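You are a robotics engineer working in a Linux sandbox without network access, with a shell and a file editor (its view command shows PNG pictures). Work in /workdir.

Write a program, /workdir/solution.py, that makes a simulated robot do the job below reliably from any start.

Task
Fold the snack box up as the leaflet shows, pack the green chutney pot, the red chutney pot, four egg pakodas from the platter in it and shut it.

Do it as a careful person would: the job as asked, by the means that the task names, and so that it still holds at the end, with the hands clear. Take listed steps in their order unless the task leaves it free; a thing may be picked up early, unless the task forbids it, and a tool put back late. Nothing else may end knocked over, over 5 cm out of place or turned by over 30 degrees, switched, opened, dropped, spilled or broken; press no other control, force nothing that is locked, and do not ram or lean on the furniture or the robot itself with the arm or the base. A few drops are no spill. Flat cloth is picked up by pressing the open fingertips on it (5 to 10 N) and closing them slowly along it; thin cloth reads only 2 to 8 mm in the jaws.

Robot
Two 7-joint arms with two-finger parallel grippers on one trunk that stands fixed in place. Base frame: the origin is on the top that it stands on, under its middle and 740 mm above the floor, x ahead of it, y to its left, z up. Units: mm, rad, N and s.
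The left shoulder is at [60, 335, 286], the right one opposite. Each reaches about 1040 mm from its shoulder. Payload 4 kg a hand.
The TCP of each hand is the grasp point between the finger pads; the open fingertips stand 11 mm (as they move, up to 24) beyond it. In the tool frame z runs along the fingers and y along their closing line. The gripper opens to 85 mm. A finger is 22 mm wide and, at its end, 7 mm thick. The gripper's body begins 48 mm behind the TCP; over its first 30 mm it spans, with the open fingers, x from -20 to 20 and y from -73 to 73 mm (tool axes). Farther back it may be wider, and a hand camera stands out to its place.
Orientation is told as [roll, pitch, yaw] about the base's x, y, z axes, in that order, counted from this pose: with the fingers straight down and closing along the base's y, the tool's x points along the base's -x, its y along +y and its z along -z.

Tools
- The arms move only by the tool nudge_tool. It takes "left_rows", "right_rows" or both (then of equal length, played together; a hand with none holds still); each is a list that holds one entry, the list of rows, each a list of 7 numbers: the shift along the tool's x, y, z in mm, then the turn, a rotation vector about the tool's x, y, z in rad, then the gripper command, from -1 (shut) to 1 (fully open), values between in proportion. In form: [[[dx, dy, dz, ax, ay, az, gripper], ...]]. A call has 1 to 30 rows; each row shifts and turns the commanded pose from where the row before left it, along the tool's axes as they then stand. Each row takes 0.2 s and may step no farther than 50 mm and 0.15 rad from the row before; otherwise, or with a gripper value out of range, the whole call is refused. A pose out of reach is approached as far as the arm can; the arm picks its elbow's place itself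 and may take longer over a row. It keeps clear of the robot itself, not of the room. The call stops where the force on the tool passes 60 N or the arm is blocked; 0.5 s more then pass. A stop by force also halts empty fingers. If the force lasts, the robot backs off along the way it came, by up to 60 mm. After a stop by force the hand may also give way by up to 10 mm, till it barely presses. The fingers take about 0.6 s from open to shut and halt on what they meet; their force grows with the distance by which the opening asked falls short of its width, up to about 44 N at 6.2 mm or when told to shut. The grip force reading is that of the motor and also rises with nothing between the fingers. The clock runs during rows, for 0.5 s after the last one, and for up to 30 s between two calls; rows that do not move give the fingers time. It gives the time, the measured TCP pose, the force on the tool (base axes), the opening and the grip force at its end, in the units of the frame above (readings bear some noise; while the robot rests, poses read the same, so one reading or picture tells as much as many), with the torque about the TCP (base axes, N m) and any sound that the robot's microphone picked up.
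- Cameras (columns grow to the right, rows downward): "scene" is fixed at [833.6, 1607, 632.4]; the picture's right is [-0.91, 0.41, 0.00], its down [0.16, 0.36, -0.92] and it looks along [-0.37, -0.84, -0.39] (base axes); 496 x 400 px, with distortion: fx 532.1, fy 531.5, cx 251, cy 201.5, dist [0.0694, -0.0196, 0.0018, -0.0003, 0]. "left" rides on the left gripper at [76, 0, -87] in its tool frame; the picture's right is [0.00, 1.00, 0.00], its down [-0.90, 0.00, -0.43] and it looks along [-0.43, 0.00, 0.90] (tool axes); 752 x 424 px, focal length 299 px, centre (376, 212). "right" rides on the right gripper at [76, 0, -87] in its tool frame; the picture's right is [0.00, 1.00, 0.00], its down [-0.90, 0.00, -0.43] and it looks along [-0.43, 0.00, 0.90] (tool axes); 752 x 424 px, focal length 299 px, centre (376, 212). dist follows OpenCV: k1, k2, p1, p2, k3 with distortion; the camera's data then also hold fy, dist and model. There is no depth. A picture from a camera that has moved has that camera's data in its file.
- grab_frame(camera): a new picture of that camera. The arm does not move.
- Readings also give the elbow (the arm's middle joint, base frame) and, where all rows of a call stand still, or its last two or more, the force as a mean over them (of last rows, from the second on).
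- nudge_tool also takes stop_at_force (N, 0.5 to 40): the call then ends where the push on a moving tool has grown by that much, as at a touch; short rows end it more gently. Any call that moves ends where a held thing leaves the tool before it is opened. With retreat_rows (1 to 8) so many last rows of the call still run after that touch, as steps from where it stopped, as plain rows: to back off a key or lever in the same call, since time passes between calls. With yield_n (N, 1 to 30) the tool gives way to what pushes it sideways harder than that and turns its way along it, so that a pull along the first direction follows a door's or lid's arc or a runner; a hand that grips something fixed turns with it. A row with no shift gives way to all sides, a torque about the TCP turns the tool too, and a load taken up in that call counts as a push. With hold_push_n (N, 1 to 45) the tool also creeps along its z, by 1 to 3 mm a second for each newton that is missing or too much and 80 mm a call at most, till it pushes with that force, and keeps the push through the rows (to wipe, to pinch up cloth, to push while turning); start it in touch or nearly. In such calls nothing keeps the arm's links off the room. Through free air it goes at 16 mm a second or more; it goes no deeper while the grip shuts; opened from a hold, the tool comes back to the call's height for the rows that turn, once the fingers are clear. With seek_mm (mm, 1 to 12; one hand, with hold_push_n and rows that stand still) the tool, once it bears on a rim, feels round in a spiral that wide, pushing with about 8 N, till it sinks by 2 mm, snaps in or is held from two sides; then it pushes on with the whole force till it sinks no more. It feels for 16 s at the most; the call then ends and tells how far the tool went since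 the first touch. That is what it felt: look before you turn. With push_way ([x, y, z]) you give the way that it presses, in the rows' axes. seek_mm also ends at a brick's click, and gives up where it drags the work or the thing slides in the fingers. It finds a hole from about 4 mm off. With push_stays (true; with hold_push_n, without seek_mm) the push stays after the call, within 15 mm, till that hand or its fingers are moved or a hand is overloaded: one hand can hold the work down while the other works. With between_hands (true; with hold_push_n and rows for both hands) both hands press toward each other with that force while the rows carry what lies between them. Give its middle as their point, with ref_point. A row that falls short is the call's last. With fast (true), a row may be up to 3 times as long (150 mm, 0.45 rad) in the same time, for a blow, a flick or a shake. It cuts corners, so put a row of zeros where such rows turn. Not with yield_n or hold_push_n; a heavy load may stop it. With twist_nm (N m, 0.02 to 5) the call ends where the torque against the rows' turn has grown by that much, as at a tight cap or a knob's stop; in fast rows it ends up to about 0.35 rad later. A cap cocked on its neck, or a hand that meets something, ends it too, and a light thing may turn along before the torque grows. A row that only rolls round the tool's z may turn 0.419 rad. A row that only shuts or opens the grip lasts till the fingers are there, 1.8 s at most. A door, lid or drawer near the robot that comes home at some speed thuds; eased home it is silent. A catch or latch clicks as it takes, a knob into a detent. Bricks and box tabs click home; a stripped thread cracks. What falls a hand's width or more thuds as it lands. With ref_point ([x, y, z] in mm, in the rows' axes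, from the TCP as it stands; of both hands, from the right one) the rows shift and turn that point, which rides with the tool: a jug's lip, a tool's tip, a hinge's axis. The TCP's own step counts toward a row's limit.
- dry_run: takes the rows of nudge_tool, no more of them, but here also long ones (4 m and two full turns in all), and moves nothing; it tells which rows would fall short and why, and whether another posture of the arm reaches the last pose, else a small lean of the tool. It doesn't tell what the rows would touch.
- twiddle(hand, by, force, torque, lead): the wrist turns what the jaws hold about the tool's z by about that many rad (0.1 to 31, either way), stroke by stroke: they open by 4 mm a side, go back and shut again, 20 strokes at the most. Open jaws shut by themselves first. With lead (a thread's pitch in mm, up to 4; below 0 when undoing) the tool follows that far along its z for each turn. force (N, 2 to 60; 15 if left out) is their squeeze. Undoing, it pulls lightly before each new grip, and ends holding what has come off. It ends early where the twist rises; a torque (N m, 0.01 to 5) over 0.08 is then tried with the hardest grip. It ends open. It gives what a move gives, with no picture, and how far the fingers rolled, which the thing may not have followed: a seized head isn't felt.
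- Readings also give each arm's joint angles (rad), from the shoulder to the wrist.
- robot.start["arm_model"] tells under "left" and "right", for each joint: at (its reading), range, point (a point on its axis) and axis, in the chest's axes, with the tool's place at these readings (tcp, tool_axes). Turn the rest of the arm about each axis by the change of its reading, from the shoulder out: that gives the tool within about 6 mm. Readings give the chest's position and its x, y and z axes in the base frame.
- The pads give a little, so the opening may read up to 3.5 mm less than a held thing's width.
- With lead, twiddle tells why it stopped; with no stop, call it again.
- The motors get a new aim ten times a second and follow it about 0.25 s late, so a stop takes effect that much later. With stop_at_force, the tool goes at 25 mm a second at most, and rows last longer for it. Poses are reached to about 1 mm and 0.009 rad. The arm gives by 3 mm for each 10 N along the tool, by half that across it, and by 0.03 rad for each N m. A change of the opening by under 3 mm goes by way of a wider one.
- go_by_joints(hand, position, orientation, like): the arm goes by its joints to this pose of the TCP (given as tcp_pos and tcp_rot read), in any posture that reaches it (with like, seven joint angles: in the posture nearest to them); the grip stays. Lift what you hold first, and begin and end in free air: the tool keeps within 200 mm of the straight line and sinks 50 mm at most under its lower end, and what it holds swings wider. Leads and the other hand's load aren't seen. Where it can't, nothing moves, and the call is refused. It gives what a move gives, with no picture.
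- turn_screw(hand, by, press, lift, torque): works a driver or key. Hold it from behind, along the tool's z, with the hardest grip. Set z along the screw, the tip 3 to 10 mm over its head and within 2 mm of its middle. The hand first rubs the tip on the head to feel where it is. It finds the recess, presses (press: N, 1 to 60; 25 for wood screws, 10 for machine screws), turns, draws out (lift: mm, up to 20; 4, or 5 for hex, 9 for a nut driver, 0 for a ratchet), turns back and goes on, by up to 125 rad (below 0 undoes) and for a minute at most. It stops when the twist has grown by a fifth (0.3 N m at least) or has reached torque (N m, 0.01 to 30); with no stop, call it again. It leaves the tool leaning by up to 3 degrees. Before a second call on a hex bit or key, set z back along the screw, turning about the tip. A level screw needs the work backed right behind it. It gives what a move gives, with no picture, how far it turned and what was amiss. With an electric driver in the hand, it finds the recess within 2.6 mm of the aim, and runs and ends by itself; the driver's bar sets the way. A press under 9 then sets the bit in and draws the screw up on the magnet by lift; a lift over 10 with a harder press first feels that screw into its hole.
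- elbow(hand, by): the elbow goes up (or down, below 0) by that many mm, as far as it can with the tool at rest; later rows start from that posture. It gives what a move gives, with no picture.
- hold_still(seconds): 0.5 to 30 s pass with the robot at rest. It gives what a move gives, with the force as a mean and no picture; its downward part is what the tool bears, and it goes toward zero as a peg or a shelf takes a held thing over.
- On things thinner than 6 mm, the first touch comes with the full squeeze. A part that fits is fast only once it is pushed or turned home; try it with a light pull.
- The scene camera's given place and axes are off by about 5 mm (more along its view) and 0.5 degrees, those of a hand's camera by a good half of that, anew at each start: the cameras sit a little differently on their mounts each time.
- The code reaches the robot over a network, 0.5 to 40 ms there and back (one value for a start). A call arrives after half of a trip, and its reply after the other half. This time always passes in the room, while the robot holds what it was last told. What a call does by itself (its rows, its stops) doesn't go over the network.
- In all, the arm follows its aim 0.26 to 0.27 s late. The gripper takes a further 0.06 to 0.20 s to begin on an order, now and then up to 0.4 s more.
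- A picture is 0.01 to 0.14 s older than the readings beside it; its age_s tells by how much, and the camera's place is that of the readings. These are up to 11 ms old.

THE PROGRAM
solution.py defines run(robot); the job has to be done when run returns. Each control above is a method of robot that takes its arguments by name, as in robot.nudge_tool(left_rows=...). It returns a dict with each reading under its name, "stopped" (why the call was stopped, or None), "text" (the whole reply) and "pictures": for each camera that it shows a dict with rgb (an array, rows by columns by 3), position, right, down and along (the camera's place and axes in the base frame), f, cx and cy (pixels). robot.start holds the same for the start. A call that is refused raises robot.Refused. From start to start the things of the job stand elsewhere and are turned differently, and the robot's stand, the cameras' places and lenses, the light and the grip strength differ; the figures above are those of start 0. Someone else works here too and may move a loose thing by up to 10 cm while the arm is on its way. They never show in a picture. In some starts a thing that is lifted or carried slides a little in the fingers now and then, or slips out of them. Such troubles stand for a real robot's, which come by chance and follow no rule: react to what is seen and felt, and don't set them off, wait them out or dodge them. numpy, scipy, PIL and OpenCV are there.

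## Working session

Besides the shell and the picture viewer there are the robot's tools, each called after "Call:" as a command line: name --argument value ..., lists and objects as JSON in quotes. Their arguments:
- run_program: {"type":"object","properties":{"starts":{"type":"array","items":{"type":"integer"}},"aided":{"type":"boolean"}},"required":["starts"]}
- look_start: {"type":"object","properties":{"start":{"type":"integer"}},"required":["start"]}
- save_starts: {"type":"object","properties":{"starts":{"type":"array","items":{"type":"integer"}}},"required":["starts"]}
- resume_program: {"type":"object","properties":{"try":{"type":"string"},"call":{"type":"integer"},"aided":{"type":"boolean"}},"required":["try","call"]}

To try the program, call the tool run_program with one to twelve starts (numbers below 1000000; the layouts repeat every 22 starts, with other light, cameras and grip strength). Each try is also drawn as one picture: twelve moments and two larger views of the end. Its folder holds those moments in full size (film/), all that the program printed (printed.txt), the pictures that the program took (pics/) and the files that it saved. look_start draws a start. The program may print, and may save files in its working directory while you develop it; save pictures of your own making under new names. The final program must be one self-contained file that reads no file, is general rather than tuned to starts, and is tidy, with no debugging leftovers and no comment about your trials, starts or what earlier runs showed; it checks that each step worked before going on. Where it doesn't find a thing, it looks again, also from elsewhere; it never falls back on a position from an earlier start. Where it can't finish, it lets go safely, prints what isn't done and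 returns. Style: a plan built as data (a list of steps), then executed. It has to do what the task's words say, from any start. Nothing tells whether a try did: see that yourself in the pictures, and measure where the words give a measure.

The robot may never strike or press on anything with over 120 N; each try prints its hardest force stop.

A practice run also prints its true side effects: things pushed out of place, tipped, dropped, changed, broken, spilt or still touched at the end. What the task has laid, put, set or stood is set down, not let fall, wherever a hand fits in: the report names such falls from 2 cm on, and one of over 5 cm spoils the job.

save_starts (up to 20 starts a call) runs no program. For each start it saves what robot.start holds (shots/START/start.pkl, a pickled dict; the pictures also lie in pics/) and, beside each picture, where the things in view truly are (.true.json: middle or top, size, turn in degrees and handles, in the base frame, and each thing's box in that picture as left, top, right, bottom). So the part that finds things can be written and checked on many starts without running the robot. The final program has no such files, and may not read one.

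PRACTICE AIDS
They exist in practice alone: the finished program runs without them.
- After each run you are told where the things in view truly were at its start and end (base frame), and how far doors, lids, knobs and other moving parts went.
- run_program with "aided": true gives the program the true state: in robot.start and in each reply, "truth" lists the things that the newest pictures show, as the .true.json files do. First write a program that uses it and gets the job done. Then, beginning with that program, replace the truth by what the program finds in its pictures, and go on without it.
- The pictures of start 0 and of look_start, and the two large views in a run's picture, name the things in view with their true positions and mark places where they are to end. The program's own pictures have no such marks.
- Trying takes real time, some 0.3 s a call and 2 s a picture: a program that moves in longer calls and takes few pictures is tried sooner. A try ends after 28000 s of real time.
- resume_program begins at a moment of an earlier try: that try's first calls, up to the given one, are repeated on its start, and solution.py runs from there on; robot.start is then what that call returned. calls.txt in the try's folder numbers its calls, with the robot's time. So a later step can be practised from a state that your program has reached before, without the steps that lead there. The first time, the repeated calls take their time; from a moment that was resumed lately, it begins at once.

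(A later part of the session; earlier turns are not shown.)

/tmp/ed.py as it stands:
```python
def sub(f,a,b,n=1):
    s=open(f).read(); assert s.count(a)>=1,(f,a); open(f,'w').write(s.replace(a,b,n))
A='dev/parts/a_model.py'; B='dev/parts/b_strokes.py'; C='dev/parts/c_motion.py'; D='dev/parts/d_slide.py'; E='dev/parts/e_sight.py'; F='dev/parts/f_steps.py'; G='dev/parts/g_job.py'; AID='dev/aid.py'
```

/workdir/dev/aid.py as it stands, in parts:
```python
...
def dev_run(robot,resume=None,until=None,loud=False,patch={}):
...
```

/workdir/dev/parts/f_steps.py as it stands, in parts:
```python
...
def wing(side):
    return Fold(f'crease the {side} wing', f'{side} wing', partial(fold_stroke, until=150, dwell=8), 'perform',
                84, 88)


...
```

```bash
cd /workdir; sleep 20; cat /tmp/a0.txt | paste -sd' ' | sed 's/   */ /g; s/ \(9\|1[0-3]\) \(crease\|raise\|shut\)/\n\1 \2/g'
```

```text
9 crease the left wing 571 142 (12, (-83, -142, 173), 22, 32, 7) (12, (-83, -162, 179), 21, 33, 19) (12, (-103, -142, 179), 22, 33, 0) (11, (-103, -162, 179), 20, 32, 19) (11, (-123, -182, 185), 20, 36, 26) (10, (-103, -362, 215), 22, 43, -39) (9, (-83, -182, 191), 19, 36, 23)
10 crease the right wing 496 277 (15, (-103, -202, 191), 22, 36, 23) (15, (-103, -222, 197), 22, 36, 17) (14, (-83, -162, 185), 20, 39, 11) (14, (-83, -182, 191), 20, 36, 23) (14, (-83, -182, 185), 20, 36, 24) (14, (-83, -202, 197), 20, 36, 21) (14, (-83, -202, 191), 20, 36, 15)
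11 crease the lid's flap 633 201 (21, (-63, -222, 203), 22, 37, 4) (20, (-23, -202, 215), 22, 42, 4) (20, (-43, -202, 209), 22, 38, 10) (20, (-43, -222, 215), 22, 39, 5) (20, (-63, -202, 203), 22, 37, 20) (20, (-63, -222, 215), 22, 37, -2) (20, (-63, -242, 221), 22, 39, -11)
```

```bash
cd /workdir; python - <<'E'
exec(open('/tmp/ed.py').read())
sub(F,"partial(fold_stroke, until=150, dwell=8)","partial(fold_stroke, until=155, dwell=8)")
E
cat > solution.py <<'E'
exec(open('/workdir/dev/aid.py').read())
def run(robot):
    dev_run(robot)
E
export OMP_NUM_THREADS=1; (python dev/fake.py 3 19 > /tmp/a0.txt 2>&1 &); python dev/fake.py 20 21; sleep 5; cat /tmp/a0.txt
```

```text
20 ok sim 605s calls 337 pics 137 cpu 55s [L239,400,24] rw lw rfe lfe iw fw fw [R359,420,18] lbe [L339,420,-30] rbe [L359,420,18] rw lw [L239,600,90] lf [L239,500,-84] bw p p p p p p l
21 ok sim 541s calls 297 pics 129 cpu 44s rw lw [R314,383,20] rfe lfe iw fw fw [L414,383,8] rbe lbe [L234,283,-106] lf rw lw bw [L314,483,-88] p p p p p p l
3 ok sim 561s calls 302 pics 133 cpu 62s [L247,352,5] lw rw rfe lfe iw fw fw [L507,352,-13] rbe [L427,372,17] lbe [L507,352,-13] lw rw lf bw p p p p p p [L247,472,-79] l
```

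Call:
run_program --starts '[12,15,10,1,6,16,19,20,21,25,27,30]' --aided true

```text
start 12: the program ran to its end; ended at 857 s after 548 calls; force stops 0; side effects: none; picture: runs/076_start12/film.png
truly, at the start (base frame, mm): snack box middle [277.0, 338.0, 2.0], turned 139.0 degrees; green chutney pot middle [511.0, 537.0, 26.0], turned 149.0 degrees; snack box inside top [276.0, 336.0, 3.0], turned 139.0 degrees; red chutney pot middle [444.0, 577.0, 26.0], turned 149.0 degrees; egg pakoda middle [525.0, 715.0, 25.0], turned 39.0 degrees; egg pakoda middle [554.0, 610.0, 25.0], turned 109.0 degrees; egg pakoda middle [592.0, 675.0, 25.0], turned -31.0 degrees; egg pakoda middle [486.0, 649.0, 25.0], turned 179.0 degrees; snack box inner wall middle [394.0, 471.0, 2.0], turned to -0.0 degrees (shut 90.0, open 0.0); snack box wall top middle [374.0, 449.0, 2.0], turned to -0.0 degrees (shut 90.0, open 0.0); snack box front wall middle [355.0, 427.0, 2.0], turned to -0.0 degrees (shut 90.0, open 0.0); snack box left front ear middle [439.0, 352.0, 2.0], turned to -0.0 degrees (shut 90.0, open 0.0); snack box leaflet middle [403.0, 57.0, 133.0], turned -143.0 degrees; snack box right front ear middle [269.0, 500.0, 2.0], turned to -0.0 degrees (shut 90.0, open 0.0); snack box left side middle [362.0, 263.0, 2.0], turned to 0.0 degrees (shut 90.0, open 0.0); platter middle [517.0, 624.0, 6.0], turned 149.0 degrees
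truly, at the end (base frame, mm): snack box inside top [260.0, 454.0, 3.0], turned -6.0 degrees; snack box lid middle [261.0, 459.0, 52.0], turned to 93.8 degrees (shut 90.0, open 0.0); snack box right lid wing middle [342.0, 447.0, 31.0], turned to 90.2 degrees (shut 90.0, open 0.0); snack box right side middle [346.0, 442.0, 28.0], turned to 89.5 degrees (shut 90.0, open 0.0); snack box wall top middle [250.0, 364.0, 55.0], turned to 77.2 degrees (shut 90.0, open 0.0); snack box back wall middle [270.0, 544.0, 28.0], turned to 87.8 degrees (shut 90.0, open 0.0); snack box lid flap middle [251.0, 372.0, 28.0], turned to 86.1 degrees (shut 90.0, open 0.0); snack box inner wall middle [250.0, 368.0, 30.0], turned to 101.8 degrees (shut 90.0, open 0.0); snack box front wall middle [250.0, 361.0, 28.0], turned to 89.6 degrees (shut 90.0, open 0.0); snack box leaflet middle [403.0, 57.0, 133.0], turned -143.0 degrees; snack box left lid wing middle [178.0, 465.0, 31.0], turned to 88.5 degrees (shut 90.0, open 0.0); snack box left side middle [174.0, 462.0, 28.0], turned to 89.5 degrees (shut 90.0, open 0.0); platter middle [528.0, 631.0, 6.0], turned 150.0 degrees
truly, parts that move: snack box inner wall turns from 90 (shut) to 0 (open) degrees: -0 at the start, -0 to 153.2 on the way, 101.8 at the end; snack box wall top turns from 90 (shut) to 0 (open) degrees: -0 at the start, -0 to 82.8 on the way, 77.2 at the end; snack box front wall turns from 90 (shut) to 0 (open) degrees: -0 at the start, -0 to 92.4 on the way, 89.6 at the end; snack box left front ear turns from 90 (shut) to 0 (open) degrees: -0 at the start, -76 to 142 on the way, 89.9 at the end; snack box right front ear turns from 90 (shut) to 0 (open) degrees: -0 at the start, -67.1 to 142 on the way, 89.6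 at the end; snack box left side turns from 90 (shut) to 0 (open) degrees: 0 at the start, 0 to 160.2 on the way, 89.5 at the end; snack box left back ear turns from 90 (shut) to 0 (open) degrees: 0 at the start, -75.9 to 141.3 on the way, 83.4 at the end; snack box left lid wing turns from 90 (shut) to 0 (open) degrees: 0 at the start, 0 to 153.5 on the way, 88.5 at the end
get set: the fingers have missed the card
The box is folded, packed and shut.
@27 cal 1:  | @41 recover:  | @53 move 260,321,4:  | @73 lw: lw95 lfe-43 lbe-42 | @92 rw: rw92 rfe-37 rbe-35/0 | @120 rfe: rw87 rfe83 | @142 lfe: lw87 lfe82 | @159 iw: iw82 | @178 fw: fw54 | @214 fw: lfe90/84 rfe90 iw95 fw90 wt85 | @233 move 477,363,21:  | @255 rbe: rbe82/-36 | @274 lbe: lbe80 | @292 rwg: rwg91 | @316 lf: lf51/0 | @335 lwg: lwg88 | @348 move 262,459,-95:  | @365 bw: bw31/-0 | @388 p:  | @410 p:  | @433 p:  e6 | @456 p:  e6 | @483 p:  e9 | @509 p:  e5 | @548 l: lbe92/83 rbe95/90 lf90 l89/94 bw89 [t857, 2101s]

start 15: the program ran to its end; ended at 1125 s after 694 calls; force stops 0; side effects: none; picture: runs/076_start15/film.png
truly, at the start (base frame, mm): snack box middle [278.0, 340.0, 2.0], turned 153.0 degrees; green chutney pot middle [704.0, 455.0, 26.0], turned -121.0 degrees; snack box inside top [277.0, 338.0, 3.0], turned 153.0 degrees; red chutney pot middle [664.0, 388.0, 26.0], turned -121.0 degrees; egg pakoda middle [567.0, 538.0, 25.0], turned 59.0 degrees; egg pakoda middle [632.0, 498.0, 25.0], turned -161.0 degrees; egg pakoda middle [592.0, 432.0, 25.0], turned -91.0 degrees; egg pakoda middle [527.0, 471.0, 25.0], turned 129.0 degrees; snack box inner wall middle [358.0, 498.0, 2.0], turned to -0.0 degrees (shut 90.0, open 0.0); snack box wall top middle [345.0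, 472.0, 2.0], turned to -0.0 degrees (shut 90.0, open 0.0); snack box front wall middle [331.0, 445.0, 2.0], turned to -0.0 degrees (shut 90.0, open 0.0); snack box left front ear middle [432.0, 393.0, 2.0], turned to -0.0 degrees (shut 90.0, open 0.0); snack box leaflet middle [401.0, 65.0, 133.0], turned -121.0 degrees; snack box right front ear middle [230.0, 496.0, 2.0], turned to -0.0 degrees (shut 90.0, open 0.0); platter middle [617.0, 462.0, 6.0], turned -121.0 degrees; snack box left side middle [379.0, 289.0, 2.0], turned to 0.0 degrees (shut 90.0, open 0.0)
truly, at the end (base frame, mm): snack box inside top [329.0, 470.0, 3.0], turned -1.0 degrees; snack box lid middle [329.0, 475.0, 52.0], turned to 93.8 degrees (shut 90.0, open 0.0); snack box right lid wing middle [412.0, 471.0, 31.0], turned to 88.0 degrees (shut 90.0, open 0.0); snack box right side middle [416.0, 466.0, 28.0], turned to 89.5 degrees (shut 90.0, open 0.0); snack box wall top middle [327.0, 380.0, 55.0], turned to 76.7 degrees (shut 90.0, open 0.0); snack box lid flap middle [328.0, 388.0, 28.0], turned to 85.3 degrees (shut 90.0, open 0.0); snack box inner wall middle [328.0, 383.0, 30.0], turned to 102.9 degrees (shut 90.0, open 0.0); snack box back wall middle [331.0, 561.0, 28.0], turned to 87.7 degrees (shut 90.0, open 0.0); snack box front wall middle [327.0, 376.0, 28.0], turned to 89.7 degrees (shut 90.0, open 0.0); snack box left lid wing middle [246.0, 474.0, 31.0], turned to 88.0 degrees (shut 90.0, open 0.0); snack box left side middle [242.0, 469.0, 28.0], turned to 89.6 degrees (shut 90.0, open 0.0); snack box leaflet middle [401.0, 62.0, 133.0], turned -121.0 degrees; platter middle [617.0, 462.0, 6.0], turned -121.0 degrees
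truly, parts that move: snack box inner wall turns from 90 (shut) to 0 (open) degrees: -0 at the start, -0 to 153.8 on the way, 102.9 at the end; snack box wall top turns from 90 (shut) to 0 (open) degrees: -0 at the start, -1.5 to 82.6 on the way, 76.7 at the end; snack box front wall turns from 90 (shut) to 0 (open) degrees: -0 at the start, -0 to 92.8 on the way, 89.7 at the end; snack box left front ear turns from 90 (shut) to 0 (open) degrees: -0 at the start, -76.8 to 141.9 on the way, 89.6 at the end; snack box right front ear turns from 90 (shut) to 0 (open) degrees: -0 at the start, -62.4 to 142.3 on the way, 89.6 at the end; snack box left side turns from 90 (shut) to 0 (open) degrees: 0 at the start, 0 to 160.7 on the way, 89.6 at the end; snack box left lid wing turns from 90 (shut) to 0 (open) degrees: 0 at the start, 0 to 147.2 on the way, 88 at the end; snack box lid turns from 90 (shut) to 0 (open) degrees: 0 at the start, -0.4 to 93.8 on the way, 93.8 at the end
shut the lid with its flaps inside: the flap has not gone in
shut the lid with its flaps inside: the flap has not gone in
shut the lid with its flaps inside: the lid stands at 56 degrees
get set: the box is not where it was
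The box is folded, packed and shut.
@36 cal 2:  | @52 move 274,436,40:  | @76 lw: lw96 lfe-44 lbe-43 | @98 rw: rw91 rfe-34 rbe-32/0 | @120 rfe: rfe82 | @146 lfe: lw90 lfe81 | @156 move 280,331,26: rw86 | @176 iw: iw78 | @196 fw: lw83 fw53 | @218 fw: lw89 lfe90 rfe90 iw95 fw90 wt85 | @240 move 243,208,-112:  | @263 rbe: rbe81 | @279 move 387,392,13:  | @299 lbe: lbe81 | @320 move 247,248,-100:  | @342 lf: lf58 | @363 rwg: rwg90 | @382 lwg: lwg86 | @398 bw: bw30 | @410 move 347,500,-83:  | @430 p:  | @449 p:  | @469 p:  | @489 p:  | @510 p:  | @529 p:  e3 | @561 recover: lf51 bw53/30 l49 | @593 recover: lf45 | @633 recover: rbe86 lf33 l55 | @646 recover:  | @662 move 325,465,-89: lf39 rwg83/88 bw46 | @694 l: lbe95/86 rbe92 lf90/85 bw89 l90 [t1125, 2763s]

start 10: the program ran to its end; ended at 1034 s after 646 calls; force stops 1, the hardest at 64 N; side effects: none; picture: runs/076_start10/film.png
truly, at the start (base frame, mm): snack box middle [219.0, 415.0, 2.0], turned 147.0 degrees; green chutney pot middle [506.0, 503.0, 26.0], turned 111.0 degrees; snack box inside top [218.0, 413.0, 3.0], turned 147.0 degrees; red chutney pot middle [478.0, 576.0, 26.0], turned 111.0 degrees; egg pakoda middle [556.0, 606.0, 25.0], turned 141.0 degrees; egg pakoda middle [585.0, 534.0, 25.0], turned 71.0 degrees; egg pakoda middle [656.0, 561.0, 25.0], turned -69.0 degrees; egg pakoda middle [627.0, 634.0, 25.0], turned 1.0 degrees; snack box left front ear middle [378.0, 452.0, 2.0], turned to -0.0 degrees (shut 90.0, open 0.0); snack box wall top middle [299.0, 539.0, 2.0], turned to -0.0 degrees (shut 90.0, open 0.0); snack box inner wall middle [315.0, 564.0, 2.0], turned to -0.0 degrees (shut 90.0, open 0.0); snack box front wall middle [283.0, 514.0, 2.0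], turned to -0.0 degrees (shut 90.0, open 0.0); snack box left side middle [314.0, 353.0, 2.0], turned to -0.0 degrees (shut 90.0, open 0.0); platter middle [565.0, 568.0, 6.0], turned 111.0 degrees; snack box right front ear middle [188.0, 575.0, 2.0], turned to -0.0 degrees (shut 90.0, open 0.0); snack box leaflet middle [374.0, 97.0, 133.0], turned -139.0 degrees
truly, at the end (base frame, mm): snack box middle [308.0, 494.0, 2.0], turned -6.0 degrees; snack box inside top [308.0, 496.0, 3.0], turned -6.0 degrees; snack box leaflet middle [374.0, 97.0, 133.0], turned -139.0 degrees; snack box lid middle [309.0, 501.0, 51.0], turned to 94.5 degrees (shut 90.0, open 0.0); snack box right lid wing middle [391.0, 490.0, 30.0], turned to 88.5 degrees (shut 90.0, open 0.0); snack box right side middle [394.0, 485.0, 28.0], turned to 89.7 degrees (shut 90.0, open 0.0); snack box wall top middle [299.0, 406.0, 55.0], turned to 80.8 degrees (shut 90.0, open 0.0); snack box back wall middle [318.0, 586.0, 28.0], turned to 87.7 degrees (shut 90.0, open 0.0); snack box inner wall middle [299.0, 410.0, 29.0], turned to 98.6 degrees (shut 90.0, open 0.0); snack box lid flap middle [300.0, 414.0, 26.0], turned to 85.0 degrees (shut 90.0, open 0.0); snack box front wall middle [299.0, 403.0, 28.0], turned to 89.6 degrees (shut 90.0, open 0.0); snack box left lid wing middle [226.0, 507.0, 30.0], turned to 88.1 degrees (shut 90.0, open 0.0); snack box left side middle [222.0, 503.0, 28.0], turned to 89.7 degrees (shut 90.0, open 0.0); platter middle [565.0, 568.0, 6.0], turned 111.0 degrees
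truly, parts that move: snack box left front ear turns from 90 (shut) to 0 (open) degrees: -0 at the start, -36.5 to 143 on the way, 89.9 at the end; snack box wall top turns from 90 (shut) to 0 (open) degrees: -0 at the start, -0 to 91.3 on the way, 80.8 at the end; snack box inner wall turns from 90 (shut) to 0 (open) degrees: -0 at the start, -0 to 152.4 on the way, 98.6 at the end; snack box front wall turns from 90 (shut) to 0 (open) degrees: -0 at the start, -0 to 95.8 on the way, 89.6 at the end; snack box left side turns from 90 (shut) to 0 (open) degrees: -0 at the start, -0 to 150.6 on the way, 89.7 at the end; snack box right front ear turns from 90 (shut) to 0 (open) degrees: -0 at the start, -66.9 to 151.7 on the way, 89.9 at the end; snack box right side turns from 90 (shut) to 0 (open) degrees: -0 at the start, -0 to 160.1 on the way, 89.7 at the end; snack box left lid wing turns from 90 (shut) to 0 (open) degrees: 0 at the start, 0 to 147.8 on the way, 88.1 at the end
get set: the arm stopped: stopped in row 8 (left hand): the held thing left the tool; the commanded pose is now the measured one
get set: the arm stopped: stopped in row 14 (left hand): the held thing left the tool; the commanded pose is now the measured one
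#244 t428 nudg18 | L 73,20,47 F3,2,4 w39 g28 de42 | R -45,-32,6 F-2,-1,3 w0 g28 de22 stopped in row 14 (left hand): the force on the tool passed its limit at 64 N (the readings are from after the
roll the inner wall down till its tabs click: the arm stopped: stopped in row 14 (left hand): the force on the tool passed its limit at 64 N (the readings are from after the stop); the commanded pose is now the measured one
#408 t700 nudg6 | R -257,-0,9 F-1,-0,1 w50 g0 de6 stopped in row 6 (right hand): the arm was blocked
#409 t703 nudg6 | R -258,-1,9 F0,-0,4 w50 g0 de9 stopped in row 6 (right hand): the arm was blocked
get set: there is no free way for the hands
#451 t781 nudg6 | R -2,1,9 F0,0,2 w51 g0 de8 stopped in row 6 (right hand): the arm was blocked
shut the lid with its flaps inside: the flap has not gone in
The box is folded, packed and shut.
@33 cal 4:  | @44 recover:  | @56 recover:  | @68 move 215,367,-2:  | @94 rw: rw95 rfe-36 rbe-42 | @106 move 237,447,-50: rw89 | @128 lw: lfe-21 lbe-18/0 lw89 | @152 lfe: lfe82 | @174 rfe: rfe81 | @196 iw: iw80 | @220 fw: rw82 lw75 fw56 | @232 move 274,334,27: rw89 | @251 recover: lw81 | @276 fw: rfe90 lfe90 lw88 iw95/88 fw90 wt85/91 | @292 move 298,495,-80:  | @316 lbe: lbe81 | @340 rbe: rbe82 | @357 move 196,254,-117:  | @375 lf: lf60 | @395 rwg: rwg88 e4 | @421 lwg: lwg87 | @428 recover: lf55 | @444 move 308,484,-93:  | @461 bw: bw31 | @479 p:  | @498 p:  e4 | @516 p:  e4 | @535 p:  | @557 p:  e7 | @577 p:  e4 | @612 recover: bw54/33 l48 | @646 l: lf45/85 bw89 l97 [t1034, 2474s]

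start 1: the program ran to its end; ended at 706 s after 426 calls; force stops 0; side effects: none; picture: runs/076_start1/film.png
truly, at the start (base frame, mm): snack box middle [163.0, 113.0, 2.0], turned -6.0 degrees; green chutney pot middle [50.0, -228.0, 26.0], turned 91.0 degrees; red chutney pot middle [49.0, -150.0, 26.0], turned 91.0 degrees; egg pakoda middle [133.0, -149.0, 25.0], turned 121.0 degrees; egg pakoda middle [134.0, -227.0, 25.0], turned 51.0 degrees; egg pakoda middle [209.0, -148.0, 25.0], turned -19.0 degrees; egg pakoda middle [210.0, -226.0, 25.0], turned -89.0 degrees; snack box right front ear middle [263.0, -16.0, 2.0], turned to -0.0 degrees (shut 90.0, open 0.0); snack box right side middle [276.0, 101.0, 2.0], turned to 0.0 degrees (shut 90.0, open 0.0); snack box wall top middle [148.0, -35.0, 2.0], turned to -0.0 degrees (shut 90.0, open 0.0); snack box inner wall middle [145.0, -64.0, 2.0], turned to -0.0 degrees (shut 90.0, open 0.0); snack box front wall middle [151.0, -5.0, 2.0], turned to -0.0 degrees (shut 90.0, open 0.0)
truly, at the end (base frame, mm): snack box middle [214.0, 90.0, 2.0], turned 9.0 degrees; green chutney pot middle [50.0, -228.0, 26.0], turned 91.0 degrees; snack box inside top [214.0, 92.0, 3.0], turned 9.0 degrees; red chutney pot middle [49.0, -150.0, 26.0], turned 91.0 degrees; egg pakoda middle [133.0, -149.0, 25.0], turned 121.0 degrees; egg pakoda middle [134.0, -227.0, 25.0], turned 51.0 degrees; egg pakoda middle [209.0, -148.0, 25.0], turned -19.0 degrees; egg pakoda middle [210.0, -226.0, 25.0], turned -89.0 degrees; snack box left back ear middle [114.0, 194.0, 28.0], turned to 6.9 degrees (shut 90.0, open 0.0); snack box back wall middle [196.0, 207.0, 2.0], turned to 0.0 degrees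 (shut 90.0, open 0.0); snack box left side middle [129.0, 77.0, 28.0], turned to 90.1 degrees (shut 90.0, open 0.0); snack box right back ear middle [257.0, 191.0, 29.0], turned to 80.6 degrees (shut 90.0, open 0.0); snack box left lid wing middle [77.0, 307.0, 2.0], turned to 0.1 degrees (shut 90.0, open 0.0); snack box lid middle [179.0, 319.0, 2.0], turned to -0.0 degrees (shut 90.0, open 0.0); snack box right side middle [300.0, 104.0, 28.0], turned to 88.6 degrees (shut 90.0, open 0.0); snack box wall top middle [227.0, 3.0, 55.0], turned to 79.0 degrees (shut 90.0, open 0.0)
truly, parts that move: snack box right front ear turns from 90 (shut) to 0 (open) degrees: -0 at the start, -70.8 to 141.1 on the way, 89.7 at the end; snack box right side turns from 90 (shut) to 0 (open) degrees: 0 at the start, 0 to 158.6 on the way, 88.6 at the end; snack box wall top turns from 90 (shut) to 0 (open) degrees: -0 at the start, -0.3 to 80.6 on the way, 79 at the end; snack box inner wall turns from 90 (shut) to 0 (open) degrees: -0 at the start, -0.2 to 151.1 on the way, 100.1 at the end; snack box front wall turns from 90 (shut) to 0 (open) degrees: -0 at the start, -0.4 to 90.8 on the way, 89.6 at the end; snack box right back ear turns from 90 (shut) to 0 (open) degrees: 0 at the start, -70.8 to 141.9 on the way, 80.6 at the end; snack box back wall turns from 90 (shut) to 0 (open) degrees: -0 at the start, -3.5 to 0.5 on the way, 0 at the end; snack box right lid wing turns from 90 (shut) to 0 (open) degrees: 0 at the start, -0.2 to 0 on the way, 0 at the end
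get set: the fingers have missed the card
get set: the arm stopped: a pose is out of reach
get set: the arm stopped: stopped in row 7 (right hand): the held thing left the tool; the commanded pose is now the measured one
turn the left back ear in: the arm stopped: a pose is out of reach
turn the left back ear in: the arm stopped: a pose is out of reach
turn the left back ear in: the arm stopped: a pose is out of reach
turn the left back ear in: the arm stopped: a pose is out of reach
turn the left back ear in: the arm stopped: a pose is out of reach
turn the left back ear in: the arm stopped: a pose is out of reach
Stopped, since too many attempts have failed. Not done: turn the left back ear in; crease the left wing; crease the right wing; crease the lid's flap; raise the back wall; pack the green chutney pot; pack the red chutney pot; pack egg pakoda 1 of 4; pack egg pakoda 2 of 4; pack egg pakoda 3 of 4; pack egg pakoda 4 of 4; shut the lid with its flaps inside
@39 cal 2:  | @55 recover:  | @66 move 221,172,-108:  | @93 lw: lw94 lfe-41 lbe-39/0 | @135 recover: lw79 | @154 recover:  | @183 move 156,201,-63: lw89 | @203 rw: rfe-39 rbe-38 rw94 | @213 move 236,221,-99: rw89 | @234 lfe: lfe81 | @255 rfe: rfe80 | @276 iw: iw81 | @290 move 217,86,-81:  | @315 fw: fw53 | @340 fw: lfe90/84 rfe90 iw95/100 fw90 wt85/79 | @361 rbe: rbe81 [t706, 1702s]

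start 6: the program crashed; ended at 1137 s after 686 calls; force stops 0; side effects: none; picture: runs/076_start6/film.png
truly, at the start (base frame, mm): snack box middle [225.0, 421.0, 2.0], turned 122.0 degrees; green chutney pot middle [465.0, 660.0, 26.0], turned 15.0 degrees; snack box inside top [224.0, 420.0, 3.0], turned 122.0 degrees; red chutney pot middle [541.0, 680.0, 26.0], turned 15.0 degrees; egg pakoda middle [506.0, 505.0, 25.0], turned -165.0 degrees; egg pakoda middle [487.0, 579.0, 25.0], turned -25.0 degrees; egg pakoda middle [581.0, 525.0, 25.0], turned -95.0 degrees; egg pakoda middle [562.0, 599.0, 25.0], turned 45.0 degrees; snack box inner wall middle [376.0, 515.0, 2.0], turned to -0.0 degrees (shut 90.0, open 0.0); snack box wall top middle [351.0, 500.0, 2.0], turned to -0.0 degrees (shut 90.0, open 0.0); snack box front wall middle [326.0, 484.0, 2.0], turned to -0.0 degrees (shut 90.0, open 0.0); snack box left front ear middle [385.0, 387.0, 2.0], turned to -0.0 degrees (shut 90.0, open 0.0); platter middle [523.0, 595.0, 6.0], turned 15.0 degrees; snack box right front ear middle [265.0, 579.0, 2.0], turned to -0.0 degrees (shut 90.0, open 0.0); snack box left side middle [285.0, 325.0, 2.0], turned to -0.0 degrees (shut 90.0, open 0.0); snack box right side middle [165.0, 517.0, 2.0], turned to -0.0 degrees (shut 90.0, open 0.0)
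truly, at the end (base frame, mm): snack box middle [287.0, 461.0, 2.0], turned -8.0 degrees; green chutney pot middle [242.0, 481.0, 17.0], turned -64.0 degrees; snack box inside top [287.0, 462.0, 3.0], turned -8.0 degrees; egg pakoda middle [250.0, 440.0, 16.0], turned -47.0 degrees; egg pakoda middle [317.0, 431.0, 16.0], turned -70.0 degrees; egg pakoda middle [244.0, 403.0, 16.0], turned 180.0 degrees; egg pakoda middle [310.0, 394.0, 16.0], turned 166.0 degrees; snack box lid flap middle [279.0, 408.0, 176.0], turned to -5.3 degrees (shut 90.0, open 0.0); snack box lid middle [291.0, 491.0, 108.0], turned to 59.7 degrees (shut 90.0, open 0.0); snack box wall top middle [274.0, 373.0, 55.0], turned to 79.5 degrees (shut 90.0, open 0.0); snack box right lid wing middle [370.0, 464.0, 93.0], turned to 89.6 degrees (shut 90.0, open 0.0); snack box front wall middle [274.0, 370.0, 28.0], turned to 89.6 degrees (shut 90.0, open 0.0); snack box left lid wing middle [207.0, 487.0, 93.0], turned to 88.0 degrees (shut 90.0, open 0.0); snack box inner wall middle [275.0, 377.0, 30.0], turned to 99.6 degrees (shut 90.0, open 0.0); snack box leaflet middle [436.0, 105.0, 133.0], turned -151.0 degrees; snack box back wall middle [300.0, 555.0, 28.0], turned to 82.2 degrees (shut 90.0, open 0.0)
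truly, parts that move: snack box inner wall turns from 90 (shut) to 0 (open) degrees: -0 at the start, -0 to 150.9 on the way, 99.6 at the end; snack box wall top turns from 90 (shut) to 0 (open) degrees: -0 at the start, -0 to 82.7 on the way, 79.5 at the end; snack box front wall turns from 90 (shut) to 0 (open) degrees: -0 at the start, -0 to 92.8 on the way, 89.6 at the end; snack box left front ear turns from 90 (shut) to 0 (open) degrees: -0 at the start, -77.3 to 141.7 on the way, 89.6 at the end; snack box right front ear turns from 90 (shut) to 0 (open) degrees: -0 at the start, -78.9 to 141.8 on the way, 89.6 at the end; snack box left side turns from 90 (shut) to 0 (open) degrees: -0 at the start, -0 to 160.7 on the way, 89.3 at the end; snack box right side turns from 90 (shut) to 0 (open) degrees: -0 at the start, -0 to 161.6 on the way, 89.3 at the end; snack box left back ear turns from 90 (shut) to 0 (open) degrees: 0 at the start, -77.2 to 141.6 on the way, 89.1 at the end
#366 t655 nudg6 | R -2,1,9 F0,-1,3 w40 g1 de9 stopped in row 6 (right hand): the arm was blocked
shut the lid with its flaps inside: the flap has not gone in
shut the lid with its flaps inside: the flap has not gone in
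shut the lid with its flaps inside: the lid stands at 50 degrees
shut the lid with its flaps inside: the lid stands at 56 degrees
@40 cal 7 3:  | @51 move 284,362,-4:  | @69 rw: rfe-45 rbe-44 rw95 | @94 lw: lw95 lfe-43 lbe-42 | @112 lfe: lw87 lfe82 | @141 rfe: rfe81 rw88 | @158 iw: iw83 | @176 fw: fw53 | @207 fw: rfe90 lfe90/84 iw95 fw90 wt85 | @221 move 303,432,-83:  | @250 rbe: rbe81 | @273 lbe: lbe83/-43 | @285 move 147,189,-131:  | @302 lf: lf57 | @324 rwg: rwg91 | @343 lwg: lwg88 | @359 move 347,468,-59:  | @378 bw: bw34/-0 | @398 p:  | @418 p:  | @444 p:  e7 | @465 p:  e5 | @485 p:  e5 | @507 p:  e5 | @540 recover: bw54/34 l46/51 e4 | @573 recover: lf52/45 | @609 recover: lf10 l53 | @628 move 280,422,-98: rbe87 | @686 recover: lbe90 lf-6 bw83 l59 [t1136, 2656s]
Traceback (most recent call last):
  File "solution.py", line 3, in run
    dev_run(robot)
    ~~~~~~~^^^^^^^
  File "<string>", line 85, in dev_run
  File "/tmp/built_1000.py", line 2415, in run
    job.work()
    ~~~~~~~~^^
  File "/tmp/built_1000.py", line 2402, in work
    step = self.next_step()
  File "/tmp/built_1000.py", line 2368, in next_step
    self.move_box()
    ~~~~~~~~~~~~~^^
  File "<string>", line 80, in move_box
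  File "/tmp/built_1000.py", line 2134, in move_box
    slides = Slides(self.room, self.box, self.angles, 18 if self.packed else 26, slack)
  File "/tmp/built_1000.py", line 1096, in __init__
    starts, ends, costs = (np.concatenate(part) for part in zip(*edges))
    ^^^^^^^^^^^^^^^^^^^
ValueError: not enough values to unpack (expected 3, got 0)

start 16: the program ran to its end; ended at 1113 s after 738 calls; force stops 0; side effects: none; picture: runs/076_start16/film.png
truly, at the start (base frame, mm): snack box middle [262.0, 417.0, 2.0], turned 145.0 degrees; green chutney pot middle [603.0, 601.0, 26.0], turned -30.0 degrees; snack box inside top [261.0, 416.0, 3.0], turned 145.0 degrees; red chutney pot middle [670.0, 562.0, 26.0], turned -30.0 degrees; egg pakoda middle [561.0, 529.0, 25.0], turned -70.0 degrees; egg pakoda middle [590.0, 424.0, 25.0], turned -140.0 degrees; egg pakoda middle [628.0, 489.0, 25.0], turned 0.0 degrees; egg pakoda middle [522.0, 463.0, 25.0], turned 150.0 degrees; snack box inner wall middle [363.0, 564.0, 2.0], turned to -0.0 degrees (shut 90.0, open 0.0); snack box wall top middle [346.0, 540.0, 2.0], turned to -0.0 degrees (shut 90.0, open 0.0); snack box front wall middle [329.0, 515.0, 2.0], turned to -0.0 degrees (shut 90.0, open 0.0); snack box left front ear middle [422.0, 450.0, 2.0], turned to -0.0 degrees (shut 90.0, open 0.0); platter middle [597.0, 514.0, 6.0], turned -30.0 degrees; snack box right front ear middle [235.0, 578.0, 2.0], turned to -0.0 degrees (shut 90.0, open 0.0); snack box left side middle [355.0, 353.0, 2.0], turned to 0.0 degrees (shut 90.0, open 0.0); snack box leaflet middle [398.0, 86.0, 133.0], turned -126.0 degrees
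truly, at the end (base frame, mm): snack box middle [292.0, 474.0, 2.0], turned -20.0 degrees; green chutney pot middle [275.0, 533.0, 17.0], turned -89.0 degrees; snack box inside top [293.0, 475.0, 3.0], turned -20.0 degrees; red chutney pot middle [341.0, 515.0, 17.0], turned 49.0 degrees; egg pakoda middle [262.0, 486.0, 16.0], turned 119.0 degrees; egg pakoda middle [330.0, 465.0, 16.0], turned -167.0 degrees; egg pakoda middle [522.0, 463.0, 25.0], turned 150.0 degrees; egg pakoda middle [561.0, 529.0, 25.0], turned -70.0 degrees; platter middle [597.0, 514.0, 6.0], turned -30.0 degrees; snack box right lid wing middle [439.0, 637.0, 94.0], turned to 86.7 degrees (shut 90.0, open 0.0); snack box right back ear middle [377.0, 540.0, 28.0], turned to 84.4 degrees (shut 90.0, open 0.0); snack box right side middle [374.0, 444.0, 28.0], turned to 89.2 degrees (shut 90.0, open 0.0); snack box lid middle [363.0, 672.0, 74.0], turned to -3.6 degrees (shut 90.0, open 0.0); snack box back wall middle [331.0, 581.0, 16.0], turned to 33.5 degrees (shut 90.0, open 0.0); snack box lid flap middle [389.0, 744.0, 139.0], turned to 56.9 degrees (shut 90.0, open 0.0); snack box left back ear middle [268.0, 579.0, 29.0], turned to 83.8 degrees (shut 90.0, open 0.0)
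truly, parts that move: snack box inner wall turns from 90 (shut) to 0 (open) degrees: -0 at the start, -0 to 151.2 on the way, 96.7 at the end; snack box wall top turns from 90 (shut) to 0 (open) degrees: -0 at the start, -0.1 to 83.8 on the way, 82.4 at the end; snack box front wall turns from 90 (shut) to 0 (open) degrees: -0 at the start, -0 to 95 on the way, 89.5 at the end; snack box left front ear turns from 90 (shut) to 0 (open) degrees: -0 at the start, -76.1 to 149.6 on the way, 89.7 at the end; snack box right front ear turns from 90 (shut) to 0 (open) degrees: -0 at the start, -73.4 to 147.2 on the way, 89.6 at the end; snack box left side turns from 90 (shut) to 0 (open) degrees: 0 at the start, 0 to 160.3 on the way, 88.8 at the end; snack box right side turns from 90 (shut) to 0 (open) degrees: 0 at the start, -0.1 to 159.4 on the way, 89.2 at the end; snack box left lid wing turns from 90 (shut) to 0 (open) degrees: 0 at the start, 0 to 144 on the way, 85 at the end
de12 stopped in row 1 (right hand): the arm was blocked (hand on the other arm) the left upper arm leant on something, up to 64 N
#138 t250 nudg2 | L 124,-90,40 F-0,-0,-0 w34 g0 de187 | R -1,25,8 F1,4,8 w50 g2 de12 stopped in row 2 (right hand): the arm was blocked (hand on the other arm) the left upper arm leant on something, up to 59 N
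turn the left front ear in: the arm stopped: a pose is out of reach
#144 t256 nudg4 | L 123,-91,74 F-0,0,-0 w34 g0 de163 | R 0,24,20 F-0,0,-0 w50 g0 de10 stopped in row 1 (left hand): the arm was blocked (arm near the other arm) left hand OOR: row 1 (row 1: the arm would meet the other arm; short by 35.0 mm and 0.244 rad) right hand OOR: row 1 (row 1: the arm would meet the other arm; short by 20.0 mm and 0.052 rad)
turn the left front ear in: the arm stopped: stopped in row 1 (left hand): the arm was blocked (arm near the other arm); the commanded pose is now the measured one
#436 t767 nudg6 | R -231,-1,9 F2,-0,4 w50 g0 de18 stopped in row 6 (right hand): the arm was blocked
pack egg pakoda 1 of 4: the food is not where it was
pack egg pakoda 1 of 4: the food is not where it was
pack egg pakoda 1 of 4: the food is not where it was
pack egg pakoda 1 of 4: the food is not where it was
pack egg pakoda 1 of 4: the food does not show at its place in the box
pack egg pakoda 3 of 4: the food is not where it was
pack egg pakoda 3 of 4: the food is not where it was
pack egg pakoda 3 of 4: the food is not where it was
pack egg pakoda 3 of 4: the food is not where it was
pack egg pakoda 3 of 4: the food is not where it was
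pack egg pakoda 3 of 4: the food is not where it was
Stopped, since too many attempts have failed. Not done: pack egg pakoda 3 of 4; pack egg pakoda 4 of 4; shut the lid with its flaps inside
@34 cal 4 2:  | @49 move 258,416,43:  | @66 rw: rw94 rfe-41 rbe-41 | @96 lw: lw94 lfe-44 lbe-40 | @122 rfe: rfe82 | @180 recover: lw83 lfe-15 | @209 lfe: rw88 lw89 lfe81 e4 | @228 iw: iw76 | @246 fw: rw82 lw83 lfe88 fw55 | @260 move 286,343,31: lw89 | @285 fw: rw89 rfe90 iw95 fw90 wt85 | @302 move 226,220,-114:  | @326 rbe: rbe81 | @343 move 366,382,36:  | @362 lbe: lbe83 | @377 move 247,239,-109:  | @398 lf: lf54 | @423 rwg: rwg85 | @447 lwg: lwg84 | @463 bw: bw35 | @476 move 294,474,-110:  | @495 p:  | @517 p:  e4 | @533 recover:  | @549 recover:  | @565 recover: l-5 | @581 recover:  | @615 recover:  | @615 p:  | @635 p:  e3 | @659 recover:  | @677 recover:  | @692 recover:  | @710 recover:  | @727 recover:  [t1113, 2439s]

start 19: the program crashed; ended at 955 s after 616 calls; force stops 0; side effects: none; picture: runs/076_start19/film.png
truly, at the start (base frame, mm): snack box middle [233.0, 408.0, 2.0], turned 132.0 degrees; green chutney pot middle [553.0, 575.0, 26.0], turned 25.0 degrees; snack box inside top [232.0, 407.0, 3.0], turned 132.0 degrees; red chutney pot middle [624.0, 608.0, 26.0], turned 25.0 degrees; egg pakoda middle [690.0, 462.0, 25.0], turned -85.0 degrees; egg pakoda middle [619.0, 430.0, 25.0], turned -155.0 degrees; egg pakoda middle [659.0, 531.0, 25.0], turned 55.0 degrees; egg pakoda middle [588.0, 499.0, 25.0], turned -15.0 degrees; platter middle [621.0, 521.0, 6.0], turned 25.0 degrees; snack box inner wall middle [366.0, 527.0, 2.0], turned to -0.0 degrees (shut 90.0, open 0.0); snack box wall top middle [344.0, 507.0, 2.0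], turned to -0.0 degrees (shut 90.0, open 0.0); snack box left front ear middle [396.0, 402.0, 2.0], turned to -0.0 degrees (shut 90.0, open 0.0); snack box front wall middle [322.0, 487.0, 2.0], turned to -0.0 degrees (shut 90.0, open 0.0); snack box right front ear middle [246.0, 571.0, 2.0], turned to -0.0 degrees (shut 90.0, open 0.0); snack box left side middle [309.0, 324.0, 2.0], turned to 0.0 degrees (shut 90.0, open 0.0); snack box leaflet middle [399.0, 73.0, 133.0], turned -138.0 degrees
truly, at the end (base frame, mm): snack box lid flap middle [354.0, 452.0, 173.0], turned to 9.6 degrees (shut 90.0, open 0.0); snack box lid middle [374.0, 536.0, 108.0], turned to 59.2 degrees (shut 90.0, open 0.0); snack box left lid wing middle [290.0, 540.0, 94.0], turned to 87.3 degrees (shut 90.0, open 0.0); snack box leaflet middle [399.0, 73.0, 133.0], turned -138.0 degrees; snack box back wall middle [389.0, 599.0, 28.0], turned to 82.1 degrees (shut 90.0, open 0.0); snack box left side middle [282.0, 526.0, 28.0], turned to 89.2 degrees (shut 90.0, open 0.0); platter middle [621.0, 521.0, 6.0], turned 25.0 degrees
truly, parts that move: snack box inner wall turns from 90 (shut) to 0 (open) degrees: -0 at the start, -0 to 154.8 on the way, 99.9 at the end; snack box wall top turns from 90 (shut) to 0 (open) degrees: -0 at the start, -0.8 to 87.1 on the way, 79.2 at the end; snack box left front ear turns from 90 (shut) to 0 (open) degrees: -0 at the start, -70.9 to 144.8 on the way, 89.6 at the end; snack box front wall turns from 90 (shut) to 0 (open) degrees: -0 at the start, -0 to 95 on the way, 89.6 at the end; snack box right front ear turns from 90 (shut) to 0 (open) degrees: -0 at the start, -75.2 to 147.2 on the way, 89.6 at the end; snack box left side turns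 from 90 (shut) to 0 (open) degrees: 0 at the start, 0 to 158.6 on the way, 89.2 at the end; snack box left lid wing turns from 90 (shut) to 0 (open) degrees: 0 at the start, 0 to 147.6 on the way, 87.3 at the end; snack box left back ear turns from 90 (shut) to 0 (open) degrees: 0 at the start, -70.9 to 137.9 on the way, 89.3 at the end
get set: the arm stopped: stopped in row 10 (left hand): the held thing left the tool; the commanded pose is now the measured one
#269 t464 nudg6 | R -204,-25,9 F1,1,3 w50 g0 de15 stopped in row 6 (right hand): the arm was blocked
#270 t466 nudg6 | R -204,-25,9 F3,1,5 w50 g0 de20 stopped in row 6 (right hand): the arm was blocked
crease the right wing: the right wing stands at 15 degrees
#345 t582 nudg6 | R -256,2,11 F-0,1,1 w50 g0 de11 stopped in row 6 (right hand): the arm was blocked
#346 t585 nudg6 | R -256,2,11 F2,-0,2 w50 g0 de15 stopped in row 6 (right hand): the arm was blocked
#348 t589 nudg6 | R -256,2,11 F1,1,4 w50 g0 de24 stopped in row 6 (right hand): the arm was blocked
shut the lid with its flaps inside: the flap has not gone in
shut the lid with its flaps inside: the flap has not gone in
shut the lid with its flaps inside: the lid stands at 52 degrees
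@31 cal 7:  | @45 recover:  | @68 rw: rw95 rfe-42 rbe-41 | @92 lw: lfe-40 lbe-38 lw93 | @115 rfe: rw87 rfe83 | @138 lfe: lfe81 | @155 iw: lw88 iw78 | @173 fw: lw83 fw55 | @195 fw: rfe90 lfe90 lw89 iw95 fw90 wt85 | @211 move 274,271,-117:  | @233 rbe: rbe82 | @260 lbe: lbe80 | @286 lf: lf59/0 | @313 recover: rwg18/0 | @337 rwg: rwg88 | @360 lwg: rwg81/90 lwg87/1 | @377 bw: rwg89 bw34/-0 | @391 move 361,455,-101:  | @414 p:  | @433 p:  | @454 p:  | @474 p:  | @492 p:  e12 | @511 p:  | @547 recover: lf50/44 bw52/30 l50 | @580 recover: lf38 | @616 recover: rbe90 lbe90 lf9 bw90/82 e9 [t955, 2367s]
Traceback (most recent call last):
  File "solution.py", line 3, in run
    dev_run(robot)
    ~~~~~~~^^^^^^^
  File "<string>", line 85, in dev_run
  File "/tmp/built_1000.py", line 2415, in run
    job.work()
    ~~~~~~~~^^
  File "/tmp/built_1000.py", line 2402, in work
    step = self.next_step()
  File "/tmp/built_1000.py", line 2368, in next_step
    self.move_box()
    ~~~~~~~~~~~~~^^
  File "<string>", line 80, in move_box
  File "/tmp/built_1000.py", line 2134, in move_box
    slides = Slides(self.room, self.box, self.angles, 18 if self.packed else 26, slack)
  File "/tmp/built_1000.py", line 1096, in __init__
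    starts, ends, costs = (np.concatenate(part) for part in zip(*edges))
    ^^^^^^^^^^^^^^^^^^^
ValueError: not enough values to unpack (expected 3, got 0)

start 20: the program ran to its end; ended at 654 s after 323 calls; force stops 0; side effects: none; picture: runs/076_start20/film.png
truly, at the start (base frame, mm): snack box middle [219.0, 440.0, 2.0], turned 132.0 degrees; green chutney pot middle [567.0, 558.0, 26.0], turned -141.0 degrees; snack box inside top [217.0, 438.0, 3.0], turned 132.0 degrees; red chutney pot middle [507.0, 509.0, 26.0], turned -141.0 degrees; egg pakoda middle [454.0, 574.0, 25.0], turned -111.0 degrees; egg pakoda middle [466.0, 682.0, 25.0], turned 39.0 degrees; egg pakoda middle [405.0, 633.0, 25.0], turned 109.0 degrees; egg pakoda middle [514.0, 623.0, 25.0], turned 179.0 degrees; platter middle [487.0, 594.0, 6.0], turned -141.0 degrees; snack box inner wall middle [350.0, 559.0, 2.0], turned to -0.0 degrees (shut 90.0, open 0.0); snack box wall top middle [328.0, 540.0, 2.0], turned to -0.0 degrees (shut 90.0, open 0.0); snack box front wall middle [306.0, 519.0, 2.0], turned to -0.0 degrees (shut 90.0, open 0.0); snack box left front ear middle [382.0, 435.0, 2.0], turned to -0.0 degrees (shut 90.0, open 0.0); snack box right front ear middle [229.0, 602.0, 2.0], turned to -0.0 degrees (shut 90.0, open 0.0); snack box left side middle [295.0, 356.0, 2.0], turned to 0.0 degrees (shut 90.0, open 0.0); snack box right side middle [142.0, 523.0, 2.0], turned to 0.0 degrees (shut 90.0, open 0.0)
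truly, at the end (base frame, mm): snack box middle [-163.0, 232.0, 2.0], turned 162.0 degrees; green chutney pot middle [567.0, 558.0, 26.0], turned -141.0 degrees; snack box inside top [-164.0, 230.0, 3.0], turned 162.0 degrees; red chutney pot middle [507.0, 509.0, 26.0], turned -141.0 degrees; egg pakoda middle [454.0, 574.0, 25.0], turned -111.0 degrees; egg pakoda middle [466.0, 682.0, 25.0], turned 39.0 degrees; egg pakoda middle [405.0, 633.0, 25.0], turned 109.0 degrees; egg pakoda middle [514.0, 623.0, 25.0], turned 179.0 degrees; snack box left side middle [-80.0, 205.0, 28.0], turned to 88.8 degrees (shut 90.0, open 0.0); snack box wall top middle [-136.0, 316.0, 55.0], turned to 82.7 degrees (shut 90.0, open 0.0); snack box left front ear middle [-81.0, 298.0, 29.0], turned to 89.6 degrees (shut 90.0, open 0.0); snack box left back ear middle [-137.0, 125.0, 29.0], turned to 80.4 degrees (shut 90.0, open 0.0); snack box inner wall middle [-137.0, 312.0, 29.0], turned to 96.4 degrees (shut 90.0, open 0.0); snack box front wall middle [-135.0, 319.0, 28.0], turned to 89.5 degrees (shut 90.0, open 0.0); snack box right front ear middle [-190.0, 333.0, 28.0], turned to 89.6 degrees (shut 90.0, open 0.0); snack box right back ear middle [-246.0, 161.0, 28.0], turned to 81.4 degrees (shut 90.0, open 0.0)
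truly, parts that move: snack box inner wall turns from 90 (shut) to 0 (open) degrees: -0 at the start, -0 to 150.8 on the way, 96.4 at the end; snack box wall top turns from 90 (shut) to 0 (open) degrees: -0 at the start, -2.4 to 83.4 on the way, 82.7 at the end; snack box front wall turns from 90 (shut) to 0 (open) degrees: -0 at the start, -0 to 94.9 on the way, 89.5 at the end; snack box left front ear turns from 90 (shut) to 0 (open) degrees: -0 at the start, -76.6 to 148.2 on the way, 89.6 at the end; snack box right front ear turns from 90 (shut) to 0 (open) degrees: -0 at the start, -77 to 143.5 on the way, 89.6 at the end; snack box left side turns from 90 (shut) to 0 (open) degrees: 0 at the start, 0 to 160.6 on the way, 88.8 at the end; snack box right side turns from 90 (shut) to 0 (open) degrees: 0 at the start, 0 to 161 on the way, 90.4 at the end; snack box left lid wing turns from 90 (shut) to 0 (open) degrees: 0 at the start, 0 to 0.2 on the way, 0.2 at the end
get set: there is no free way for the hands
get set: there is no free way for the hands
get set: there is no free way for the hands
get set: there is no free way for the hands
get set: there is no free way for the hands
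get set: there is no free way for the hands
Stopped, since too many attempts have failed. Not done: crease the left wing; crease the right wing; crease the lid's flap; raise the back wall; pack the green chutney pot; pack the red chutney pot; pack egg pakoda 1 of 4; pack egg pakoda 2 of 4; pack egg pakoda 3 of 4; pack egg pakoda 4 of 4; shut the lid with its flaps inside
@31 cal 2:  | @56 lw: lfe-44/-0 lbe-43 lw96 | @86 rw: rfe-42 rbe-37/0 rw93 | @111 rfe: rfe83 rw88 | @135 lfe: lfe81 lw88 | @145 move 263,359,30:  | @162 iw: iw76 | @186 fw: lw83 rw82 fw54 | @211 fw: lfe90 lw89 rfe90 rw89 iw95 fw90 wt85 | @224 move 221,531,-83:  | @253 lbe: lbe81 | @278 rbe: rbe81 | @301 recover:  | @306 recover:  | @311 recover:  | @316 recover:  | @321 recover:  [t654, 1604s]

start 21: the program crashed; ended at 1009 s after 636 calls; force stops 0; side effects: none; picture: runs/076_start21/film.png
truly, at the start (base frame, mm): snack box middle [274.0, 423.0, 2.0], turned 104.0 degrees; green chutney pot middle [468.0, 602.0, 26.0], turned 55.0 degrees; snack box inside top [272.0, 423.0, 3.0], turned 104.0 degrees; red chutney pot middle [513.0, 666.0, 26.0], turned 55.0 degrees; egg pakoda middle [536.0, 554.0, 25.0], turned 15.0 degrees; egg pakoda middle [598.0, 510.0, 25.0], turned -125.0 degrees; egg pakoda middle [581.0, 617.0, 25.0], turned 85.0 degrees; egg pakoda middle [643.0, 573.0, 25.0], turned -55.0 degrees; snack box wall top middle [417.0, 460.0, 2.0], turned to -0.0 degrees (shut 90.0, open 0.0); snack box inner wall middle [446.0, 467.0, 2.0], turned to -0.0 degrees (shut 90.0, open 0.0); snack box front wall middle [388.0, 453.0, 2.0], turned to -0.0 degrees (shut 90.0, open 0.0); snack box right front ear middle [360.0, 562.0, 2.0], turned to -0.0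 degrees (shut 90.0, open 0.0); snack box left front ear middle [415.0, 343.0, 2.0], turned to -0.0 degrees (shut 90.0, open 0.0); platter middle [554.0, 589.0, 6.0], turned 55.0 degrees; snack box right side middle [246.0, 533.0, 2.0], turned to 0.0 degrees (shut 90.0, open 0.0); snack box left side middle [301.0, 314.0, 2.0], turned to -0.0 degrees (shut 90.0, open 0.0)
truly, at the end (base frame, mm): snack box middle [302.0, 544.0, 2.0], turned 20.0 degrees; green chutney pot middle [256.0, 550.0, 17.0], turned 70.0 degrees; snack box inside top [302.0, 546.0, 3.0], turned 20.0 degrees; red chutney pot middle [341.0, 581.0, 17.0], turned 110.0 degrees; egg pakoda middle [278.0, 519.0, 16.0], turned 34.0 degrees; egg pakoda middle [340.0, 542.0, 16.0], turned 141.0 degrees; egg pakoda middle [289.0, 484.0, 16.0], turned -94.0 degrees; egg pakoda middle [354.0, 505.0, 16.0], turned 16.0 degrees; snack box lid flap middle [320.0, 496.0, 178.0], turned to -5.1 degrees (shut 90.0, open 0.0); snack box lid middle [291.0, 574.0, 108.0], turned to 59.1 degrees (shut 90.0, open 0.0); snack box right lid wing middle [374.0, 588.0, 94.0], turned to 87.9 degrees (shut 90.0, open 0.0); snack box leaflet middle [379.0, 81.0, 133.0], turned -137.0 degrees; snack box left lid wing middle [222.0, 531.0, 94.0], turned to 94.9 degrees (shut 90.0, open 0.0); snack box wall top middle [333.0, 461.0, 55.0], turned to 81.9 degrees (shut 90.0, open 0.0); snack box right side middle [384.0, 575.0, 28.0], turned to 89.3 degrees (shut 90.0, open 0.0); snack box inner wall middle [332.0, 465.0, 29.0], turned to 97.3 degrees (shut 90.0, open 0.0)
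truly, parts that move: snack box wall top turns from 90 (shut) to 0 (open) degrees: -0 at the start, -0 to 89.6 on the way, 81.9 at the end; snack box inner wall turns from 90 (shut) to 0 (open) degrees: -0 at the start, -0 to 152.4 on the way, 97.3 at the end; snack box front wall turns from 90 (shut) to 0 (open) degrees: -0 at the start, -0 to 94.9 on the way, 89.5 at the end; snack box right front ear turns from 90 (shut) to 0 (open) degrees: -0 at the start, -74.8 to 146.6 on the way, 89.6 at the end; snack box left front ear turns from 90 (shut) to 0 (open) degrees: -0 at the start, -76.4 to 149.4 on the way, 89.6 at the end; snack box right side turns from 90 (shut) to 0 (open) degrees: 0 at the start, -0.1 to 159.8 on the way, 89.3 at the end; snack box left side turns from 90 (shut) to 0 (open) degrees: -0 at the start, -0 to 160.3 on the way, 89.5 at the end; snack box left back ear turns from 90 (shut) to 0 (open) degrees: 0 at the start, -76.4 to 142.9 on the way, 89.2 at the end
crease the left wing: the left wing stands at 83 degrees
shut the lid with its flaps inside: the flap has not gone in
shut the lid with its flaps inside: the flap has not gone in
shut the lid with its flaps inside: the lid stands at 48 degrees
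@32 cal 1 4:  | @45 move 294,386,25:  | @65 rw: rfe-43 rbe-41 rw95 | @84 lw: lw95 lfe-43 lbe-42 | @112 rfe: rfe82 rw88 | @135 lfe: lw89 lfe83 | @156 iw: iw83 | @178 fw: rw83/88 lw83 fw56 | @205 fw: rfe90 rw89 lw88 lfe90 iw95/91 fw90 wt85 | @219 move 421,383,13:  | @241 rbe: rbe82 | @261 lbe: lbe81 | @281 move 215,239,-112:  | @300 lf: lf57 | @320 rwg: rwg88 | @353 recover: lwg83 | @369 lwg: lwg94 | @389 bw: bw36 | @401 move 244,478,-102: lf51 | @419 p:  e4 | @438 p:  | @448 move 319,495,-59:  | @467 p:  e7 | @488 p:  | @507 p:  e5 | @526 p:  | @561 recover: l51 bw53/32 | @596 recover: lf46 | @636 recover: lf0/-5 l58 bw83/32 [t1009, 2514s]
Traceback (most recent call last):
  File "solution.py", line 3, in run
    dev_run(robot)
    ~~~~~~~^^^^^^^
  File "<string>", line 85, in dev_run
  File "/tmp/built_1000.py", line 2415, in run
    job.work()
    ~~~~~~~~^^
  File "/tmp/built_1000.py", line 2402, in work
    step = self.next_step()
  File "/tmp/built_1000.py", line 2368, in next_step
    self.move_box()
    ~~~~~~~~~~~~~^^
  File "<string>", line 80, in move_box
  File "/tmp/built_1000.py", line 2134, in move_box
    slides = Slides(self.room, self.box, self.angles, 18 if self.packed else 26, slack)
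  File "/tmp/built_1000.py", line 1096, in __init__
    starts, ends, costs = (np.concatenate(part) for part in zip(*edges))
    ^^^^^^^^^^^^^^^^^^^
ValueError: not enough values to unpack (expected 3, got 0)

start 25: the program ran to its end; ended at 1181 s after 694 calls; force stops 0; side effects: none; picture: runs/076_start25/film.png
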